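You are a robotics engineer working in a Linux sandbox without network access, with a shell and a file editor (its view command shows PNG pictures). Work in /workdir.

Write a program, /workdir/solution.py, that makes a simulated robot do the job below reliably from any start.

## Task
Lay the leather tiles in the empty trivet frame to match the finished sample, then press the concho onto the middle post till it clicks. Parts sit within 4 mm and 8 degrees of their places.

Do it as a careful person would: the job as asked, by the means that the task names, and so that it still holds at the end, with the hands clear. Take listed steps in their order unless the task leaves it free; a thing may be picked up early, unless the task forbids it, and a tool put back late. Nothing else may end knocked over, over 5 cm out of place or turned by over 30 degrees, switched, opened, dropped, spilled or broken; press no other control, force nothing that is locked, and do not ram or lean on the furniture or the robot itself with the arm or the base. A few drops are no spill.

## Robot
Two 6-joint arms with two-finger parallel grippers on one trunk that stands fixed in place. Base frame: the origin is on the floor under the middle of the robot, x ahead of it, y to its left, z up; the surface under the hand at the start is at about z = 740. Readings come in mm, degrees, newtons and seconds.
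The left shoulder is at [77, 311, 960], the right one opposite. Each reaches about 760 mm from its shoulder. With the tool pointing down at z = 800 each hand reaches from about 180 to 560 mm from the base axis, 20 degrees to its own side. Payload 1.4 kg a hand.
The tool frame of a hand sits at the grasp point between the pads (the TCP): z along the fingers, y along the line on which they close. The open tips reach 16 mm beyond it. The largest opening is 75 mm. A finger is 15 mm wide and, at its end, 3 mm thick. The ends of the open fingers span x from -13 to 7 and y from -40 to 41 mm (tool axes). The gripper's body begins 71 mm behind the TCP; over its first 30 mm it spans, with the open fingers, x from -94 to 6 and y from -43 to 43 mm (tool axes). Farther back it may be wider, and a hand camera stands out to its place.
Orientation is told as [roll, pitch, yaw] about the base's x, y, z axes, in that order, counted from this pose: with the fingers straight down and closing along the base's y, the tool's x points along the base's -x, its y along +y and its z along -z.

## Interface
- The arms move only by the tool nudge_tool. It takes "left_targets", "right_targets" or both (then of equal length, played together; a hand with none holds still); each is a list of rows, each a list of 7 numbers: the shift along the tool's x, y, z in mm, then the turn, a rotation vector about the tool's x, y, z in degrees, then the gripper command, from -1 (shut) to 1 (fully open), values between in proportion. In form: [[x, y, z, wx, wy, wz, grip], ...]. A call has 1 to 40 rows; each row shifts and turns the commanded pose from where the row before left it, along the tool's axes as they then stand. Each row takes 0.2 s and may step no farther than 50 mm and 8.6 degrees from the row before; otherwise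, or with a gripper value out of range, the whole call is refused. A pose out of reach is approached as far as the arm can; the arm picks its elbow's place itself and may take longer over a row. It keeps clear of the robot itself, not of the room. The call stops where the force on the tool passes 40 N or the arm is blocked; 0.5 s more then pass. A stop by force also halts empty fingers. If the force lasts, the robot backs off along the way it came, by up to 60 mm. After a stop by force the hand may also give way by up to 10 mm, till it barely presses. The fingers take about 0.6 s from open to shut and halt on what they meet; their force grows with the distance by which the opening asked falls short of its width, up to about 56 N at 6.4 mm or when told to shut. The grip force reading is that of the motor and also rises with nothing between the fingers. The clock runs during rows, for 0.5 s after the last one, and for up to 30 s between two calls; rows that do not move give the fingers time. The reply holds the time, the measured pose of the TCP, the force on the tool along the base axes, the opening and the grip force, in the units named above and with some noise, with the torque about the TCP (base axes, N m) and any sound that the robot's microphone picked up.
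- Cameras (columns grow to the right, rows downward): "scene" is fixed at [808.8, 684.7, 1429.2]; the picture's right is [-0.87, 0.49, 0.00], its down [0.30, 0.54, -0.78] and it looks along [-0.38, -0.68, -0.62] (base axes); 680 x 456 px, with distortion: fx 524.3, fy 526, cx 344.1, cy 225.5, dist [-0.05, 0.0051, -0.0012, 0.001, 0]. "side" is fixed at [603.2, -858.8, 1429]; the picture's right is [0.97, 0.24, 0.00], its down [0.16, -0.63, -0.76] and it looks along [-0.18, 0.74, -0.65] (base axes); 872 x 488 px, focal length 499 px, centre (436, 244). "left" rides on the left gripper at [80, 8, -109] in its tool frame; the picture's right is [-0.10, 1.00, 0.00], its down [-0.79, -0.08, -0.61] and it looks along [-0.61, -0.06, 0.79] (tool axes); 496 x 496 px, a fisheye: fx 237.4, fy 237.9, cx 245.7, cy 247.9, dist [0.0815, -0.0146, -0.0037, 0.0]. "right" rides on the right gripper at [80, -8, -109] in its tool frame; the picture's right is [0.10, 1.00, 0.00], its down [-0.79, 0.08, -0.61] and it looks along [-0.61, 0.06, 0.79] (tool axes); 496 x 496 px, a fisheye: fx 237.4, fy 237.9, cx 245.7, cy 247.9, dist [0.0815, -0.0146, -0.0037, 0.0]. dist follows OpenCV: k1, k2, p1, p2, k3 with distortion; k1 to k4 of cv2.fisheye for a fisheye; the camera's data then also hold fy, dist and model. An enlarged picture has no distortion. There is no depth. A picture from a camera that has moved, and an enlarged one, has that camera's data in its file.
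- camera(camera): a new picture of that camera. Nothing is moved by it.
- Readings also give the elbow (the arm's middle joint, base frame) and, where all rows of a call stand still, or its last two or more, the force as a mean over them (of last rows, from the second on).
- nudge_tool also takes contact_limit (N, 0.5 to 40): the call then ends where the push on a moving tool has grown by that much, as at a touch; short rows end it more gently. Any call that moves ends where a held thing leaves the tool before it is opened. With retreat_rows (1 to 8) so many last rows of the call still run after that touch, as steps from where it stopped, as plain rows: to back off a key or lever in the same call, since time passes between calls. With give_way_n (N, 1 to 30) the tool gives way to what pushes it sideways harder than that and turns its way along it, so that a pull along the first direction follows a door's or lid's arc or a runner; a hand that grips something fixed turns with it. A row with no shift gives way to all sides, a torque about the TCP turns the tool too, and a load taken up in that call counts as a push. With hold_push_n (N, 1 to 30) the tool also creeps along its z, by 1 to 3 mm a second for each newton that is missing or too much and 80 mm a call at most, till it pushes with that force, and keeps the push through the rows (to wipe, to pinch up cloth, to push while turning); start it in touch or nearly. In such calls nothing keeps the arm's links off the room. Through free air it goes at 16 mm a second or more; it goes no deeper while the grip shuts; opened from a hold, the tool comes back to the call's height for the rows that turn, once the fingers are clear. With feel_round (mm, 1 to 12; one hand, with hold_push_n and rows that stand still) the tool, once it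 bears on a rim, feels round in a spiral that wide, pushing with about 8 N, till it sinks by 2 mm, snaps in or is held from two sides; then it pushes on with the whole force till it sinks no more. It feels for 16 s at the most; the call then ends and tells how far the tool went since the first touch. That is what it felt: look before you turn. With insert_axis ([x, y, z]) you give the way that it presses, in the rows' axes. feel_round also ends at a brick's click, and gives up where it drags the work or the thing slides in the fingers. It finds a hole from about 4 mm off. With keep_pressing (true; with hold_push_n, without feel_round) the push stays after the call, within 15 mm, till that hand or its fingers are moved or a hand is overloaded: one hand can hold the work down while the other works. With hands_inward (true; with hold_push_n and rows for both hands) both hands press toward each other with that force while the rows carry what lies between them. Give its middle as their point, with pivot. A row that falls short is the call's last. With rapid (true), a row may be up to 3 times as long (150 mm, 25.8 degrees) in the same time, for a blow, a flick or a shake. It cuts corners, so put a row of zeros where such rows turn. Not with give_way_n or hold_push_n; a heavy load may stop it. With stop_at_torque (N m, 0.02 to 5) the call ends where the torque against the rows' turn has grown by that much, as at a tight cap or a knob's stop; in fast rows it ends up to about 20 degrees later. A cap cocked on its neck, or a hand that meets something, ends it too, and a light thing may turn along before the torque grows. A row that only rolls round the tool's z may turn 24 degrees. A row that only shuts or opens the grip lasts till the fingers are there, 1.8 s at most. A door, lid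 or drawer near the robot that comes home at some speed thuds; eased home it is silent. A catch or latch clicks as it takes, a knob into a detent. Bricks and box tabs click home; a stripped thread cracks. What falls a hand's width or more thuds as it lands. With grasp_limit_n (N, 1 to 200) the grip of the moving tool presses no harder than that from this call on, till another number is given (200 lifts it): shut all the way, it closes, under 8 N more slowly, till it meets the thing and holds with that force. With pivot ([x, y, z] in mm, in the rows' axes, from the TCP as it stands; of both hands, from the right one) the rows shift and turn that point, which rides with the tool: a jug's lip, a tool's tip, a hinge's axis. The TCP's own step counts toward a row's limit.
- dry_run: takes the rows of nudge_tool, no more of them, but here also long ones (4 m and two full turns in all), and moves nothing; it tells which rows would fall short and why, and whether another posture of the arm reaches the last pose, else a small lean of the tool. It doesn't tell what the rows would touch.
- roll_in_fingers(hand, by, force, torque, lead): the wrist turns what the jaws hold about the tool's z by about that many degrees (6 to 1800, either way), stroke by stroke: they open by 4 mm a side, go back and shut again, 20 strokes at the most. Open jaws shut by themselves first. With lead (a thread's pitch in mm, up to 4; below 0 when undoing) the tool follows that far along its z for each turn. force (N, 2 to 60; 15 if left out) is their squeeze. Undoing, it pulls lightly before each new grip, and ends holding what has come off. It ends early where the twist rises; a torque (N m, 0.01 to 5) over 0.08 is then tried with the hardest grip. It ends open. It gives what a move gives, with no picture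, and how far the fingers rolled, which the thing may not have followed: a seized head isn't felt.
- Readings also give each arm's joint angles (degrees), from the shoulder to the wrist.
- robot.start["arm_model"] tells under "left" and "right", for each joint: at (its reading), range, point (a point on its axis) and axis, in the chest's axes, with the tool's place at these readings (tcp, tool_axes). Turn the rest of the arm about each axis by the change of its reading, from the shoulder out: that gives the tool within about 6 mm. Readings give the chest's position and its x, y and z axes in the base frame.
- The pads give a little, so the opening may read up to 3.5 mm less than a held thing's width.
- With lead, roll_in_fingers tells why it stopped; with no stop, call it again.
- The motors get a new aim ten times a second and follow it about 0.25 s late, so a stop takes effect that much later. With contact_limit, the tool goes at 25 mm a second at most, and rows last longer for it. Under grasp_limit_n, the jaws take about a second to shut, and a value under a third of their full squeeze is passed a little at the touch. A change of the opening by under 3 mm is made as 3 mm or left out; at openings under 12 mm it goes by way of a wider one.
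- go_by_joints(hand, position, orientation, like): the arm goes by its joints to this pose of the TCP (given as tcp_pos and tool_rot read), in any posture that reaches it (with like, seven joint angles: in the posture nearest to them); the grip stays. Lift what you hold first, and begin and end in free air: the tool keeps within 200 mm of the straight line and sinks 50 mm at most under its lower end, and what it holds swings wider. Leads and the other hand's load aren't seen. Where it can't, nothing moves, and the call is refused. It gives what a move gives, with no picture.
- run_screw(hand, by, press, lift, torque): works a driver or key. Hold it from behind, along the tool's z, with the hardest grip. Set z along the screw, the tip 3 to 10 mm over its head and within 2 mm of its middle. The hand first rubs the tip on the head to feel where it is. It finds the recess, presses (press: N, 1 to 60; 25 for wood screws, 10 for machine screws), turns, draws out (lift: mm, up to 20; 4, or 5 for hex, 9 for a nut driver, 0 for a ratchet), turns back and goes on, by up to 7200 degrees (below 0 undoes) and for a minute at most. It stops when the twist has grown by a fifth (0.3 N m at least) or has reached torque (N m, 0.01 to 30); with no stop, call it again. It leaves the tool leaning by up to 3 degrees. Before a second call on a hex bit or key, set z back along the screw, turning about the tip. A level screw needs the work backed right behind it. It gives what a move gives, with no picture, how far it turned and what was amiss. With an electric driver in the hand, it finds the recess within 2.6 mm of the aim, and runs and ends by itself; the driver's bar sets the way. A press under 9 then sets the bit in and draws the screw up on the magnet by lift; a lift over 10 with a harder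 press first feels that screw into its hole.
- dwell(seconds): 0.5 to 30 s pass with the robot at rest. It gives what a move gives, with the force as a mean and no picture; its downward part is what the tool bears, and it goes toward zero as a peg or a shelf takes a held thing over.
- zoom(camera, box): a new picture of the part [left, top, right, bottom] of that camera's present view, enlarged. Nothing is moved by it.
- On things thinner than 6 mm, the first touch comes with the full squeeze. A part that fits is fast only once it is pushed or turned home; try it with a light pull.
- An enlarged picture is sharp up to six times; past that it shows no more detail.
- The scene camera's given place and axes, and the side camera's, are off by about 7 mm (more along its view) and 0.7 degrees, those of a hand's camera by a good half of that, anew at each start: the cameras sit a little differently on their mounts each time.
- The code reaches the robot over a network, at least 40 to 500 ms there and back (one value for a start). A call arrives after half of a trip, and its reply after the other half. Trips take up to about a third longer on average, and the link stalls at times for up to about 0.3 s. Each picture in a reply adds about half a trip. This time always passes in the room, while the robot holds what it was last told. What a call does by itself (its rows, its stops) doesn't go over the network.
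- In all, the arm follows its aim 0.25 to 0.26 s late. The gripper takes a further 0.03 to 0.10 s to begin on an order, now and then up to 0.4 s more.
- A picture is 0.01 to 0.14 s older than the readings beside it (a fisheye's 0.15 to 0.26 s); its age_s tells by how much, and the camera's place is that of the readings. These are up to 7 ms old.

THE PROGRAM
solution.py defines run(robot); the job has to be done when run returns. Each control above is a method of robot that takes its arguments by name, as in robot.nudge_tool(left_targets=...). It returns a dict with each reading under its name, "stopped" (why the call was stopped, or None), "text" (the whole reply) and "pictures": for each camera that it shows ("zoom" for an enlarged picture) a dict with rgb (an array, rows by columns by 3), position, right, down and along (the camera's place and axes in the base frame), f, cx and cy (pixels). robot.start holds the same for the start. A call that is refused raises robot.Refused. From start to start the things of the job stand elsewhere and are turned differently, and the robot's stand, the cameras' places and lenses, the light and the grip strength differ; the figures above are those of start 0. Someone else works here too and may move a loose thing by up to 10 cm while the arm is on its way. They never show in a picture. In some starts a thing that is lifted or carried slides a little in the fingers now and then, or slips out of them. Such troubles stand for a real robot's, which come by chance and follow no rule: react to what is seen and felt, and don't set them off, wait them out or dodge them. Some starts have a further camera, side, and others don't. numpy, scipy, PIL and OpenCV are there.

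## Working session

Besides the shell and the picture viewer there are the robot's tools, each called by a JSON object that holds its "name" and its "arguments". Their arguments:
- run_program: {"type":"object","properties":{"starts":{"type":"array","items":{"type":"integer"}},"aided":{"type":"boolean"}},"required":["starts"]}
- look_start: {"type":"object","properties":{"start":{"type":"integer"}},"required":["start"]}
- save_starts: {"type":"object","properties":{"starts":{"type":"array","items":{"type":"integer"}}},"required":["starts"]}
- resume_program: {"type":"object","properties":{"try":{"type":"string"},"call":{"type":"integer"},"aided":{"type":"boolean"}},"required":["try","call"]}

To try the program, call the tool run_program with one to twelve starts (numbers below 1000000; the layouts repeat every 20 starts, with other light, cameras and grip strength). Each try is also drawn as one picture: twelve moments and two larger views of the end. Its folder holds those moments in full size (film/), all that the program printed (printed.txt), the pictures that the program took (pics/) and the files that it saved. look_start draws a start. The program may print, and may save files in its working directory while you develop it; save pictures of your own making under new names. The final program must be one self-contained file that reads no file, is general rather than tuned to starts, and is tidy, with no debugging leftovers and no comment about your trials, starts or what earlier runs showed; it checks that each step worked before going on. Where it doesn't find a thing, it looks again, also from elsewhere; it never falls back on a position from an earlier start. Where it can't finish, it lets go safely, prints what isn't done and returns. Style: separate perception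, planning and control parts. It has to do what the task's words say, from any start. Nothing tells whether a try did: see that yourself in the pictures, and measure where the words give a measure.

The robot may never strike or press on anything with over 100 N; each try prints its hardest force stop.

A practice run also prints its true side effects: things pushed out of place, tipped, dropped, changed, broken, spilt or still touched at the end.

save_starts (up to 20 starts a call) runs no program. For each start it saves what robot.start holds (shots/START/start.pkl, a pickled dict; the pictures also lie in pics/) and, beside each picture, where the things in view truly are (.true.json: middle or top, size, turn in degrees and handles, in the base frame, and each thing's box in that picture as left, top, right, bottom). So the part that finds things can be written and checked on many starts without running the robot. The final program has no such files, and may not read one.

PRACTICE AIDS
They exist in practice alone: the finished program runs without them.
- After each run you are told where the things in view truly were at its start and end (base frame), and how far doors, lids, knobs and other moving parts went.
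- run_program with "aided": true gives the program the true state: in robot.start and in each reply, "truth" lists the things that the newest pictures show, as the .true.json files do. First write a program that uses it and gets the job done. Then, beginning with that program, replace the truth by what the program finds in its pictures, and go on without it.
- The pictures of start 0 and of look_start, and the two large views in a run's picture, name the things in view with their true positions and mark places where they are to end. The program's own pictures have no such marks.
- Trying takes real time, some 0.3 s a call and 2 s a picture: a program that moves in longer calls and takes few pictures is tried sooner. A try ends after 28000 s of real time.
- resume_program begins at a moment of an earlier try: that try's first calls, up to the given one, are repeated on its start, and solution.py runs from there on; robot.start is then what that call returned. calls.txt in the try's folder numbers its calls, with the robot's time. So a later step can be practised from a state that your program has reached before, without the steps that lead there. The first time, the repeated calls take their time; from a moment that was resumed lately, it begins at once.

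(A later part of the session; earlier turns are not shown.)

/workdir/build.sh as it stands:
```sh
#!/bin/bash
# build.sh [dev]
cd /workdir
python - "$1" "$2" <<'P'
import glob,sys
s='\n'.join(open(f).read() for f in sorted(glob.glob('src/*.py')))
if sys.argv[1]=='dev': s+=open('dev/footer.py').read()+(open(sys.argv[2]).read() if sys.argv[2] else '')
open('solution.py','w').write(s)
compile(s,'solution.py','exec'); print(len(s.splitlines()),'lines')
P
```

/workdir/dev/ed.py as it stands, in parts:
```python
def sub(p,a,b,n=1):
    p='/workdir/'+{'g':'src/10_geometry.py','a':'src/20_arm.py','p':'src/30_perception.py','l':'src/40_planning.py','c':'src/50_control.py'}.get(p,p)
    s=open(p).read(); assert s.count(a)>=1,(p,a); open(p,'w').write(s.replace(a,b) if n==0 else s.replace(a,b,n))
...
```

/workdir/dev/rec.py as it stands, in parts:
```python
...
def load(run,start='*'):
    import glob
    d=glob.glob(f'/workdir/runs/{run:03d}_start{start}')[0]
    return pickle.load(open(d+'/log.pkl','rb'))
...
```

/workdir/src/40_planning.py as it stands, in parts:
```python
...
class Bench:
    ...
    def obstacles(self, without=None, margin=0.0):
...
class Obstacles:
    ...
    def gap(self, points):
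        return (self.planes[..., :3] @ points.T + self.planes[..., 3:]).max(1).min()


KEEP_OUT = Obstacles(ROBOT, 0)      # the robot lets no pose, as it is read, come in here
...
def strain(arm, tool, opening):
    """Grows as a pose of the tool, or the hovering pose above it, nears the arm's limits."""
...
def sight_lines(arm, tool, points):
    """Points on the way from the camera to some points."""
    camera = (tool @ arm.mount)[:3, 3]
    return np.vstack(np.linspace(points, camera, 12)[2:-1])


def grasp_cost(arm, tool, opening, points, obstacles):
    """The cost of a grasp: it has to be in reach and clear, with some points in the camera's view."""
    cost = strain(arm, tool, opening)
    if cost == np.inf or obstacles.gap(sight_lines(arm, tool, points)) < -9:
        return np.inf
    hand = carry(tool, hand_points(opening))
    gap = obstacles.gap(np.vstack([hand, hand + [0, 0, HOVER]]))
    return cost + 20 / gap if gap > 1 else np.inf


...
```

```bash
cd /workdir && cat src/10_geometry.py src/20_arm.py
```

```text
"""Lays the leather tiles in the trivet frame like the sample and presses the concho on.

Lengths are in mm and angles in degrees. Poses are 4 x 4 matrices. The arms' readings are only
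roughly true, so all close work is steered by the hand cameras: the tiles' stitches, the frame's
rim and the fingertips are measured in the same camera.
"""
import collections
import contextlib
import functools
import itertools
from dataclasses import dataclass, replace

import cv2
import numpy as np
from scipy.optimize import least_squares, linear_sum_assignment, minimize
from scipy.sparse.csgraph import connected_components
from scipy.spatial import cKDTree
from scipy.spatial.transform import Rotation

# ======================================================================================
# Geometry
# ======================================================================================

FINGERS_DOWN = np.diag([-1.0, 1.0, -1.0])
WAYS = np.column_stack([np.cos(np.arange(16) * np.pi / 8), np.sin(np.arange(16) * np.pi / 8)])


def pose(rotation=None, position=(0, 0, 0)):
    result = np.eye(4)
    if rotation is not None:
        result[:3, :3] = rotation
    result[:3, 3] = position
    return result


def inverse(place):
    return pose(place[:3, :3].T, -place[:3, :3].T @ place[:3, 3])


def turn(vector):
    return cv2.Rodrigues(np.radians(np.asarray(vector, float)))[0]


def turn_of(rotation):
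    return np.degrees(Rotation.from_matrix(rotation).as_rotvec())


def nearest_rotation(matrix):
    left, _, right = np.linalg.svd(matrix)
    return left @ right


def shift(x=0.0, y=0.0, z=0.0):
    return pose(position=(x, y, z))


def upright(x, y, z, yaw=0.0):
    return pose(turn([0, 0, yaw]), (x, y, z))


def motion(vector):
    """The pose that a shift and a rotation vector, six numbers, stand for."""
    return pose(turn(vector[3:]), vector[:3])


def leaning(yaw, pitch):
    """The tool's rotation with the fingers down, swung forward by pitch and turned by yaw."""
    return turn([0, 0, yaw]) @ turn([0, -pitch, 0]) @ FINGERS_DOWN


def between(first, second):
    """The shift and the rotation vector that lead from one pose to another, in the first's axes."""
    step = inverse(first) @ second
    return np.concatenate([step[:3, 3], turn_of(step[:3, :3])])


def carry(place, points):
    return np.asarray(points, float) @ place[:3, :3].T + place[:3, 3]


def at_height(points, z=0.0):
    points = np.asarray(points, float)
    return np.column_stack([points[:, :2], np.broadcast_to(z, len(points))])


def yaw_of(place):
    return np.degrees(np.arctan2(place[1, 0], place[0, 0]))


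def tilt_of(place):
    return np.degrees(np.arccos(np.clip(place[2, 2], -1, 1)))


def levelled(place, z=None):
    return upright(place[0, 3], place[1, 3], place[2, 3] if z is None else z, yaw_of(place))


def wrap(angle, period=360.0):
    return (angle + period / 2) % period - period / 2


def headings(angles):
    return np.column_stack([np.cos(np.radians(angles)), np.sin(np.radians(angles))])


def apart(first, second):
    """How far two poses' origins are from each other, seen from above."""
    return float(np.hypot(*(first[:2, 3] - second[:2, 3])))


def square(half):
    return np.array([[half, half], [-half, half], [-half, -half], [half, -half]], float)


# ======================================================================================
# The parts
# ======================================================================================

CELL = 45.0                          # side of a square or diamond of the pattern
FIELD = CELL * (1 + 0.5 ** 0.5)      # half width of the pattern
JOINT = 0.6                          # a tile's edge lies this far inside its cell
SEAM = 3.6                           # and its stitches this far
STITCH_PITCH = 3.6
CORNER_RADIUS = 1.5
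TILE_THICKNESS, CORK_THICKNESS = 11.0, 7.0
LOOSE_TOP = 760.0                    # expected height of the top of a tile on the board
FRAME_RISE = 8.2                     # a laid tile's top is this much higher
RIM_INNER, RIM_OUTER, RIM_ROUNDING = 77.6, 90.1, 1.3
RIM_TOP, RIM_FOOT, POST_TOP = -3.8, -19.2, 9.8     # in the frame, 0 is the laid tiles' top
POST_RADIUS = 2.5
BOARD = LOOSE_TOP - TILE_THICKNESS
SAMPLE_HALF_WIDTH = 105.0
CONCHO_RADIUS = 12.0
CONCHO_RINGS = CONCHO_RADIUS * np.array([[0.8, -0.033], [0.9, 0.0], [1.0, -0.085]])  # radius, height
CONCHO_THICKNESS = 6.6               # from the crest of its border down
CONCHO_TOP = 762.0                   # expected height of that crest where it lies ready
CONCHO_SEAT = 7.2                    # its height in the frame once it is home
CONCHO_CATCH = 8.3                   # and on the post before it clicks


class Shape:
    """A kind of tile. Its axes sit on its top, in the point that is equally far from all sides."""

    def __init__(self, name, sides, radius, symmetry, thread, thickness=TILE_THICKNESS):
        self.name, self.symmetry, self.thread, self.thickness = name, symmetry, thread, thickness
        self.normals = headings(sides)
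        self.seam = radius - SEAM
        self.edge = radius - JOINT
        self.loop = self.corners(self.seam)
        self.outline = self.corners(self.edge)
        cores = self.corners(self.edge - CORNER_RADIUS)
        self.border = cores[(WAYS @ cores.T).argmax(1)] + CORNER_RADIUS * WAYS
        lengths = np.linalg.norm(self.loop - np.roll(self.loop, 1, 0), axis=1)
        self.stitches = lengths.sum() / STITCH_PITCH

    def corners(self, radius):
        pairs = zip(self.normals, np.roll(self.normals, -1, 0))
        return np.array([np.linalg.solve([a, b], [radius, radius]) for a, b in pairs])

    def beyond(self, points, radius):
        """How far points lie outside each side of the shape, if that is drawn with this radius."""
        return points[..., :2] @ self.normals.T - radius


DIAMOND = Shape('diamond', [67.5, 112.5, 247.5, 292.5], CELL * 0.5 ** 1.5, 180, +1)
SQUARE = Shape('square', [0, 90, 180, 270], CELL / 2, 90, +1)
TRIANGLE = Shape('triangle', [45, 180, 315], CELL * (1 - 0.5 ** 0.5), 360, -1)
SHAPES = (DIAMOND, SQUARE, TRIANGLE)
CORK = 'cork'                        # the colour of a tile that lies face down
CONCHO = Shape('concho', range(0, 360, 15), CONCHO_RADIUS + JOINT, 15, 0, CONCHO_THICKNESS)


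@dataclass(eq=False)
class Part:
    """A tile or the concho, or a place for one."""
    shape: Shape
    pose: np.ndarray
    colour: str = ''
    quality: float = 0.0

    def is_like(self, other):
        return self.shape is other.shape and self.colour == other.colour

    def placed(self, place):
        return Part(self.shape, place, self.colour, self.quality)

    def symmetries(self):
        return [self.pose @ upright(0, 0, 0, yaw) for yaw in range(0, 360, self.shape.symmetry)]

    def pose_near(self, place):
        """Of the poses that leave the tile looking the same, the one turned most like another."""
        return max(self.symmetries(), key=lambda own: own[:3, 0] @ place[:3, 0])


def pattern():
    """The sixteen places of the eight-pointed star, in the frame's axes."""
    star = [Part(DIAMOND, upright(0, 0, 0, 22.5 + 45 * k) @ shift(CELL * np.cos(np.pi / 8)))
            for k in range(8)]
    quarters = [upright(0, 0, 0, 90 * k) for k in range(4)]
    corner, side = FIELD - CELL / 2, FIELD - TRIANGLE.seam - SEAM
    return (star + [Part(SQUARE, quarter @ shift(corner, corner)) for quarter in quarters]
            + [Part(TRIANGLE, quarter @ upright(side, 0, 0, 180)) for quarter in quarters])


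# ======================================================================================
# The arms
# ======================================================================================

JOINTS = [0, 1, 3, 4, 5, 6]          # the entries of the readings that are real joints
HOME = np.array([0.0, 0.0, 90.0, 90.0, 90.0, 0.0])   # arm straight ahead, fingers down
LEAST_ELBOW = 17.0                   # any straighter, and the arm has no reach to spare
FULL_OPENING = 75.0
TIP = 16.0                           # the fingers end this far beyond the TCP
TIP_HALF_WIDTH = 5.0


class Arm:
    """Kinematics: a turntable, three parallel joints, and a wrist of two crossing axes."""

    def __init__(self, start, side):
        model = start['arm_model'][side]
        chest = pose(np.array(start['chest axes']).T, start['chest position'])
        self.low, self.high = np.array(model['range'])[JOINTS].T
        self.low[2] = LEAST_ELBOW
        self.at = np.array(model['at'])[JOINTS]
        self.points = carry(chest, np.array(model['point'])[JOINTS])
        axes = np.array(model['axis'])[JOINTS] @ chest[:3, :3].T
        self.axes = axes / np.linalg.norm(axes, axis=1)[:, None]
        self.tool = chest @ pose(nearest_rotation(np.array(model['tool_axes']).T), model['tcp'])
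        self.points, axes, self.tool = self.links(HOME)
        self.axes, self.at = np.rint(axes), HOME
        self.base = self.points[0, :2]
        self.wrist = np.array([self.points[5, 0], self.base[1], self.points[4, 2]])

    def links(self, joints):
        """A point and the axis of each joint, and the tool's pose."""
        moved, points, axes = np.eye(4), [], []
        for point, axis, angle in zip(self.points, self.axes, joints - self.at):
            points.append(carry(moved, point))
            axes.append(moved[:3, :3] @ axis)
            rotation = turn(axis * angle)
            moved = moved @ pose(rotation, point - rotation @ point)
        return np.array(points), np.array(axes), moved @ self.tool

    def forward(self, joints):
        return self.links(joints)[2]

    def solve(self, target):
        """The joint angles, elbow up, for a pose of the tool; None if the arm is too short."""
        moved = target @ inverse(self.tool)
        wrist = carry(moved, self.wrist)
        x, y = wrist[:2] - self.base
        swing = np.arctan2(y, x)
        rest = turn([0, 0, -np.degrees(swing)]) @ moved[:3, :3]
        pitch = np.arctan2(rest[0, 2], rest[2, 2])
        lean = -np.arcsin(np.clip(rest[1, 2], -1, 1))
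        roll = np.arctan2(rest[1, 0], rest[1, 1])
        shoulder, elbow, hinge, home = (p[2] + 1j * p[0] for p in (*self.points[1:4], self.wrist))
        upper, fore = elbow - shoulder, hinge - elbow
        goal = wrist[2] + 1j * (self.base[0] + np.hypot(x, y))
        goal = goal - (home - hinge) * np.exp(1j * pitch) - shoulder
        cosine = (abs(goal) ** 2 - abs(upper) ** 2 - abs(fore) ** 2) / (2 * abs(upper * fore))
        if abs(cosine) > 1:
            return None
        bend = np.arccos(cosine) - np.angle(fore / upper)
        lift = np.angle(goal / (upper + fore * np.exp(1j * bend)))
        angles = np.degrees([swing, lift, bend, pitch - lift - bend, lean, roll])
        return HOME + wrap(angles) * self.axes.sum(1)

    def slack(self, joints):
        """How many degrees the joints are from their nearest end; the elbow's count half."""
        if joints is None:
            return -np.inf
        return min(((joints - self.low) / [1, 1, 2, 1, 1, 1]).min(), (self.high - joints).min())


def read_pose(reply, side):
    rotation = Rotation.from_euler('xyz', reply[side + '_tool_rot'], degrees=True).as_matrix()
    return pose(rotation @ FINGERS_DOWN, reply[side + '_tcp_pos'])


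def read_camera(data):
    axes = np.array([data['right'], data['down'], data['along']]).T
    return pose(nearest_rotation(axes), data['position'])


class TrueArm:
    """An arm as it truly stands: its base, its joints' zeros and its camera are a little off."""

    SPREAD = np.array([10, 4, 12, 0.3, 1.0, 0.3, 0.3, 1.0, 0.3, 4, 2, 3, 0.4, 0.4, 0.4])
    PIVOT = np.array([400.0, 0.0, 800.0])

    def __init__(self, start, side):
        self.ideal = Arm(start, side)
        self.given_mount = inverse(read_pose(start, side)) @ read_camera(start['pictures'][side])
        self.tip_mount = self.given_mount
        self.set_errors(np.zeros(len(self.SPREAD)))

    def set_errors(self, errors):
        self.errors, self.zeros = errors, errors[6:12]
        self.stand = shift(*self.PIVOT) @ motion(errors[:6]) @ shift(*-self.PIVOT)
        tips = shift(TIP_HALF_WIDTH, 0, TIP)
        self.mount = tips @ pose(turn(errors[12:])) @ inverse(tips) @ self.tip_mount

    def set_tip_mount(self, mount):
        self.tip_mount = mount
        self.set_errors(self.errors)

    def tool(self, joints):
        return self.stand @ self.ideal.forward(joints + self.zeros)

    def camera(self, joints):
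        return self.tool(joints) @ self.mount

    def joints_for(self, tool):
        joints = self.ideal.solve(inverse(self.stand) @ tool)
        return None if joints is None else joints - self.zeros

    def slack(self, tool):
        return self.ideal.slack(self.joints_for(tool))

    def gradients(self, joints, point):
        """How a point and the axes that ride with the camera move with each of the errors."""
        points, axes, tool = self.ideal.links(joints + self.zeros)
        tips = self.stand @ tool @ shift(TIP_HALF_WIDTH, 0, TIP)
        points = np.vstack([[self.PIVOT] * 3, carry(self.stand, points), [tips[:3, 3]] * 3])
        axes = np.vstack([np.eye(3), axes @ self.stand[:3, :3].T, tips[:3, :3].T])
        turning = np.hstack([np.cross(axes, point - points) * np.pi / 180, axes])
        return np.vstack([np.eye(3, 6), turning]).T


@dataclass
class Sighting:
    """A thing's pose in the axes of an arm's camera, and its height if it lies level."""
    arm: TrueArm
    joints: np.ndarray
    seen: np.ndarray
    thing: object
    height: float = None

    def place(self):
        return self.arm.camera(self.joints) @ self.seen


def calibrate(arms, sightings):
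    """Finds the arms' errors that make all sightings of level things agree."""
    sightings = [sighting for sighting in sightings if sighting.height is not None]
    marks = {sighting.thing: levelled(sighting.place(), sighting.height) for sighting in sightings}
    things, size = list(marks), len(TrueArm.SPREAD)
    spread = np.concatenate([*[TrueArm.SPREAD] * len(arms), [1e3] * 3 * len(things)])
    noise = np.array([1.0, 1.0, 0.6, 0.4, 0.4, 0.35])
    for tolerance in (60.0, 20.0, 8.0, 5.0, 5.0):
        state = np.concatenate([*[arm.errors for arm in arms], np.zeros(3 * len(things))])
        system, pull = np.diag(spread ** -2.0), state * spread ** -2.0
        for sighting in sightings:
            place, due = sighting.place(), marks[sighting.thing]
            misfit = np.concatenate([(place - due)[:3, 3], turn_of(place[:3, :3] @ due[:3, :3].T)])
            rows = np.hstack([sighting.arm.gradients(sighting.joints, place[:3, 3]),
                              -np.eye(6)[:, [0, 1, 5]]])
            misfit, rows = misfit / noise, rows / noise[:, None]
            weight = 1 / (1 + misfit @ misfit / tolerance ** 2) ** 2
            columns = np.r_[size * arms.index(sighting.arm) + np.arange(size),
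                            size * len(arms) + 3 * things.index(sighting.thing) + np.arange(3)]
            system[np.ix_(columns, columns)] += weight * rows.T @ rows
            pull[columns] += weight * rows.T @ misfit
        state = state - np.linalg.solve(system, pull)
        for index, arm in enumerate(arms):
            arm.set_errors(state[index * size:(index + 1) * size])
        for thing, (x, y, yaw) in zip(things, state[size * len(arms):].reshape(-1, 3)):
            marks[thing] = shift(x, y) @ marks[thing] @ upright(0, 0, 0, yaw)
```

```bash
cd /workdir && cat tmp/plan_all.py tmp/k15.py tmp/x3.py dev/footer.py dev/ed.py dev/ss.sh dev/mkres.py
```

```text
import sys,glob,re; sys.path.insert(0,'/workdir/dev')
from rp import *
from multiprocessing import Pool
seen={}
for d in sorted(glob.glob('/workdir/runs/02[2-9]_start*')):
    c=sorted(glob.glob(d+'/ckpt_*.pkl'),key=lambda f:int(re.findall(r'\d+',f)[-1]))
    if c and int(re.findall(r'\d+',c[0])[-1])<170: seen[int(d.split('start')[1])%20]=c[0]
class R: 
    class Refused(Exception): pass
def f(k):
    job=devhooks.load_ckpt(core.__dict__,R(),seen[k])[0]; b=job.bench; out=[]
    for _ in range(24):
        if not b.open_slots(): break
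        m=job.planner().tile_move()
        if m.cost==np.inf: out.append('STUCK'); break
        b.loose.remove(m.part); b.spots.append(m.place)
        if m.slot is not None: b.laid[m.slot]=m.slot.placed(m.slot.pose)
        else: b.loose.append(m.spot)
        out.append('%s%d%s'%('' if m.slot else 'R',m.grip.pitch,'(%d)'%m.cost if m.cost>50 and m.slot else ''))
    m=job.planner().concho_move(); out.append('C%d'%m.grip.pitch if m.grip else 'CSTUCK')
    return k,' '.join(o for o in out if o not in('0','10','-15','20','-22'))
if __name__=='__main__':
    for r in Pool(2).map(f,sorted(seen)): print(*r)
import sys; sys.path.insert(0,'/workdir/dev')
from rp import *
class R: 
    class Refused(Exception): pass
f=sorted(glob.glob('runs/038_start134/ckpt_*'))
job=devhooks.load_ckpt(core.__dict__,R(),'runs/038_start134/ckpt_341.pkl')[0]; b=job.bench
print(b.leeway)
t=min(b.loose,key=lambda t:apart(t.pose,shift(216,-205)))
pl=job.planner(); O=pl.obstacles(t)
for m in pl.picks(t,t)[:8]:
    tool=m.place@m.grip.pose; c=carry(t.pose,at_height(t.shape.loop)); cam=(tool@m.arm.mount)[:3,3]
    print(m.grip.pitch,round(m.cost),cam.round(),'%.1f'%O.gap(sight_lines(m.arm,tool,c)),'%.1f'%O.gap(np.vstack(np.linspace(c,cam,60)[10:])),'%.1f'%O.gap(carry(tool,hand_points(44.6))))
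_MAX=40
import random as _random
_st={'n':None,'rng':None,'k':0}
_take=Job.take
def _t(s,hand,move):
    _st['n']=None
    _take(s,hand,move)
    if _st['rng'] is None: _st['rng']=_random.Random(int(abs(hand.robot.start['left_tcp_pos'][0]*10)+hand.robot.start['pictures']['left']['rgb'].sum()%1000))
    if _st['rng'].random()<(0.4 if move.part.shape is not CONCHO else 0.5) and _st['k']<9: _st['n']=_st['rng'].randint(4,45)
Job.take=_t
_send=Hand.send
def _s(s,aims,still,**o):
    if s.held is not None and s.opening==0 and _st['n'] is not None and aims:
        if len(aims)>_st['n']:
            n=_st['n']; _st['n']=None; _st['k']+=1
            if n: _send(s,aims[:n],0)
            s.opening=s.width+10
            try: _send(s,aims[n:n+2],1)
            finally: s.opening=0
            _log('NOTE DROP',s.held.shape.name,(inverse(_job.bench.frame.pose)@s.tool@s.held.pose)[:3,3].round(),s.reply.get('heard'))
            _send(s,[],4)
            raise Setback('forced drop')
        _st['n']-=len(aims)
    return _send(s,aims,still,**o)
Hand.send=_s


# ---- development only ----
import sys as _sys; _sys.path.insert(0, '/workdir/dev')
import devhooks as _dh
_MAX = 12
run = _dh.wrap(globals())
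def sub(p,a,b,n=1):
    p='/workdir/'+{'g':'src/10_geometry.py','a':'src/20_arm.py','p':'src/30_perception.py','l':'src/40_planning.py','c':'src/50_control.py'}.get(p,p)
    s=open(p).read(); assert s.count(a)>=1,(p,a); open(p,'w').write(s.replace(a,b) if n==0 else s.replace(a,b,n))
def span(p,a,b,new):
    p='/workdir/'+{'g':'src/10_geometry.py','a':'src/20_arm.py','p':'src/30_perception.py','l':'src/40_planning.py','c':'src/50_control.py'}.get(p,p)
    s=open(p).read(); i=s.index(a); j=s.index(b,i+1); open(p,'w').write(s[:i]+new+s[j:])
#!/bin/bash
cd /workdir; python dev/sm.py $1 | grep -v "inspect laid\|PRESS\|^ *$" | sed -E 's/ ?[LR][0-9]+\/-?[0-9]+\([0-9]+;[0-9.]+\)//g; s/stopped: stopped in//' | grep -v "^ *$" | cut -c1-${2:-110}
"""mkres.py STEPS RUN:START:CALL ... -> tmp/x5.py"""
import sys,re; sys.path.insert(0,'/workdir/dev')
R={}
for a in sys.argv[2:]:
    r,s,c=map(int,a.split(':')); d='%03d_start%d'%(r,s)
    from rec import load
    L=load(r,s); R[max(l['r'].get('clock',0) for l in L[:c+1])]=(d,c)
open('/workdir/tmp/x5.py','w').write(f'''_RESUME={R}
_MAX=14
def _resume(job,name,args):
    job.failures.clear(); job.scout.surveys=1
    job.persist(lambda: job.scout.inspect_frame() or True, 2)
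    if job.persist(job.work_on_tiles,{sys.argv[1]}): job.persist(job.try_concho,8)
    job.persist(job.withdraw,2)
    _log('NOTE end',len(job.bench.laid),job.undone()[-2:])
''');print(R)
```

```bash
cd /workdir && python - <<'E'
import sys; sys.path.insert(0,'dev')
from ed import *
sub('l','''    cost = strain(arm, tool, opening)
    if cost == np.inf or obstacles.gap(sight_lines(arm, tool, points)) < -9:
        return np.inf
''','''    cost = strain(arm, tool, opening)
    if cost == np.inf:
        return cost
    sight = sight_lines(arm, tool, points)
    if obstacles.gap(sight) < -9 or KEEP_OUT.gap(sight) < 0:
        return np.inf
''')
E
./build.sh dev && cat dev/rp.py | head -30 && time python tmp/plan_all.py; python tmp/k15.py; grep -E "TAKE|SETBACK|NOTE" runs/038_start134/trace.txt | tail -22 | cut -c1-150
```

```text
2177 lines
import sys; sys.path.insert(0,'/workdir/dev')
from core import *
import core, devhooks
from rec import load, pic
def replay(run,start,until=None,show=False):
    return devhooks.replay(core.__dict__,load(run,start),until,show)
def P(L,i,job):
    """picture i of a log with the job's calibration"""
    d=pic(L[i]); h=[h for h in job.pair.hands if h.side==L[i]['kw']['camera']][0]; a=h.arm
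    q=a.ideal.solve(read_camera(d)@inverse(a.given_mount)); return Picture(d,a.camera(q),q)
def draw_frame(p,F,im=None,laid=()):
    im=p.rgb.copy() if im is None else im
    for r,z,c in ((RIM_OUTER,RIM_TOP,(0,255,0)),(RIM_INNER,RIM_TOP,(0,255,255))):
        c4=square(r); pts=np.vstack([np.linspace(a,b,20) for a,b in zip(c4,np.roll(c4,-1,0))])
        Q=p.pixels(carry(inverse(p.pose)@F,at_height(pts,z)))
        for q in Q:
            if abs(q).max()<2000: cv2.circle(im,tuple(np.rint(q*16).astype(int)),12,c,-1,cv2.LINE_AA,4)
    return im
0 38 C0
1 30 C0
2 C0
3 -30 C-15
4 C-15
5 30 30 30 C0
6 30 C0
7 30 38 C0
8 C0
9 C0
10 30 C0
11 C-15
12 C0
14 30 C0
15 C0
16 30 C0
17 C-15
18 C0
19 30 C0
0.0
-15 6 [ 179. -184.  895.] 16.0 14.8 18.3
-22 10 [ 193. -195.  899.] 26.4 26.2 22.4
-30 16 [ 209. -207.  902.] 34.7 34.5 25.3
-38 25 [ 225. -219.  901.] 37.5 37.2 10.9
[83] TAKE right diamond red 252 -299 760 pitch 0 slot 4 cost 9
[108] TAKE right diamond teal 216 -205 760 pitch 0 slot 5 cost 20
[114] SETBACK the diamond is not where it should be
[114] SETBACK the diamond has moved
[117] TAKE right diamond teal 216 -205 761 pitch 0 slot 5 cost 26
[123] SETBACK the diamond is not where it should be
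[123] SETBACK the diamond has moved
[126] TAKE right diamond teal 216 -205 760 pitch 0 slot 5 cost 34
[130] SETBACK the diamond is not where it should be
[130] SETBACK the diamond has moved
[133] TAKE right diamond teal 216 -205 760 pitch 0 slot 5 cost 39
[139] SETBACK the diamond is not where it should be
[139] SETBACK the diamond has moved
[142] TAKE right diamond teal 216 -205 760 pitch 0 slot 5 cost 44
[148] SETBACK the diamond is not where it should be
[148] SETBACK the diamond has moved
[151] TAKE right diamond teal 216 -205 760 pitch 0 slot 5 cost 51
[157] SETBACK the diamond is not where it should be
[157] SETBACK the diamond has moved
[160] TAKE right diamond teal 216 -205 760 pitch 0 slot 5 cost 56
[166] SETBACK the diamond is not where it should be
[166] SETBACK the diamond has moved
real	0m52.731s
user	1m25.233s
sys	0m14.351s
```

```bash
cd /workdir && ls shots | head -30; python - <<'E'
import json,glob,collections
for d in sorted(glob.glob('shots/*'))[:22]:
    names=set()
    for f in glob.glob(d+'/**/*.true.json',recursive=True):
        t=json.load(open(f))
        t=t if isinstance(t,list) else t.get('things',t)
        for x in t: names.add(x['name'] if isinstance(x,dict) else x)
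    print(d,len(names),[n for n in sorted(names) if 'tile' not in n][:8])
print(sorted(names))
E
```

```text
0
1
10
1003
11
12
13
14
15
16
17
18
19
2
20
23
3
39
4
43
5
540
6
7
8
9
shots/0 3 []
shots/1 3 []
shots/10 3 []
shots/1003 3 []
shots/11 3 []
shots/12 3 []
shots/13 3 []
shots/14 3 []
shots/15 3 []
shots/16 3 []
shots/17 3 []
shots/18 3 []
shots/19 3 []
shots/2 3 []
shots/20 3 []
shots/23 3 []
shots/3 3 []
shots/39 3 []
shots/4 3 []
shots/43 3 []
shots/5 3 []
shots/540 3 []
['leather diamond tile', 'leather square tile', 'leather triangle tile']
```

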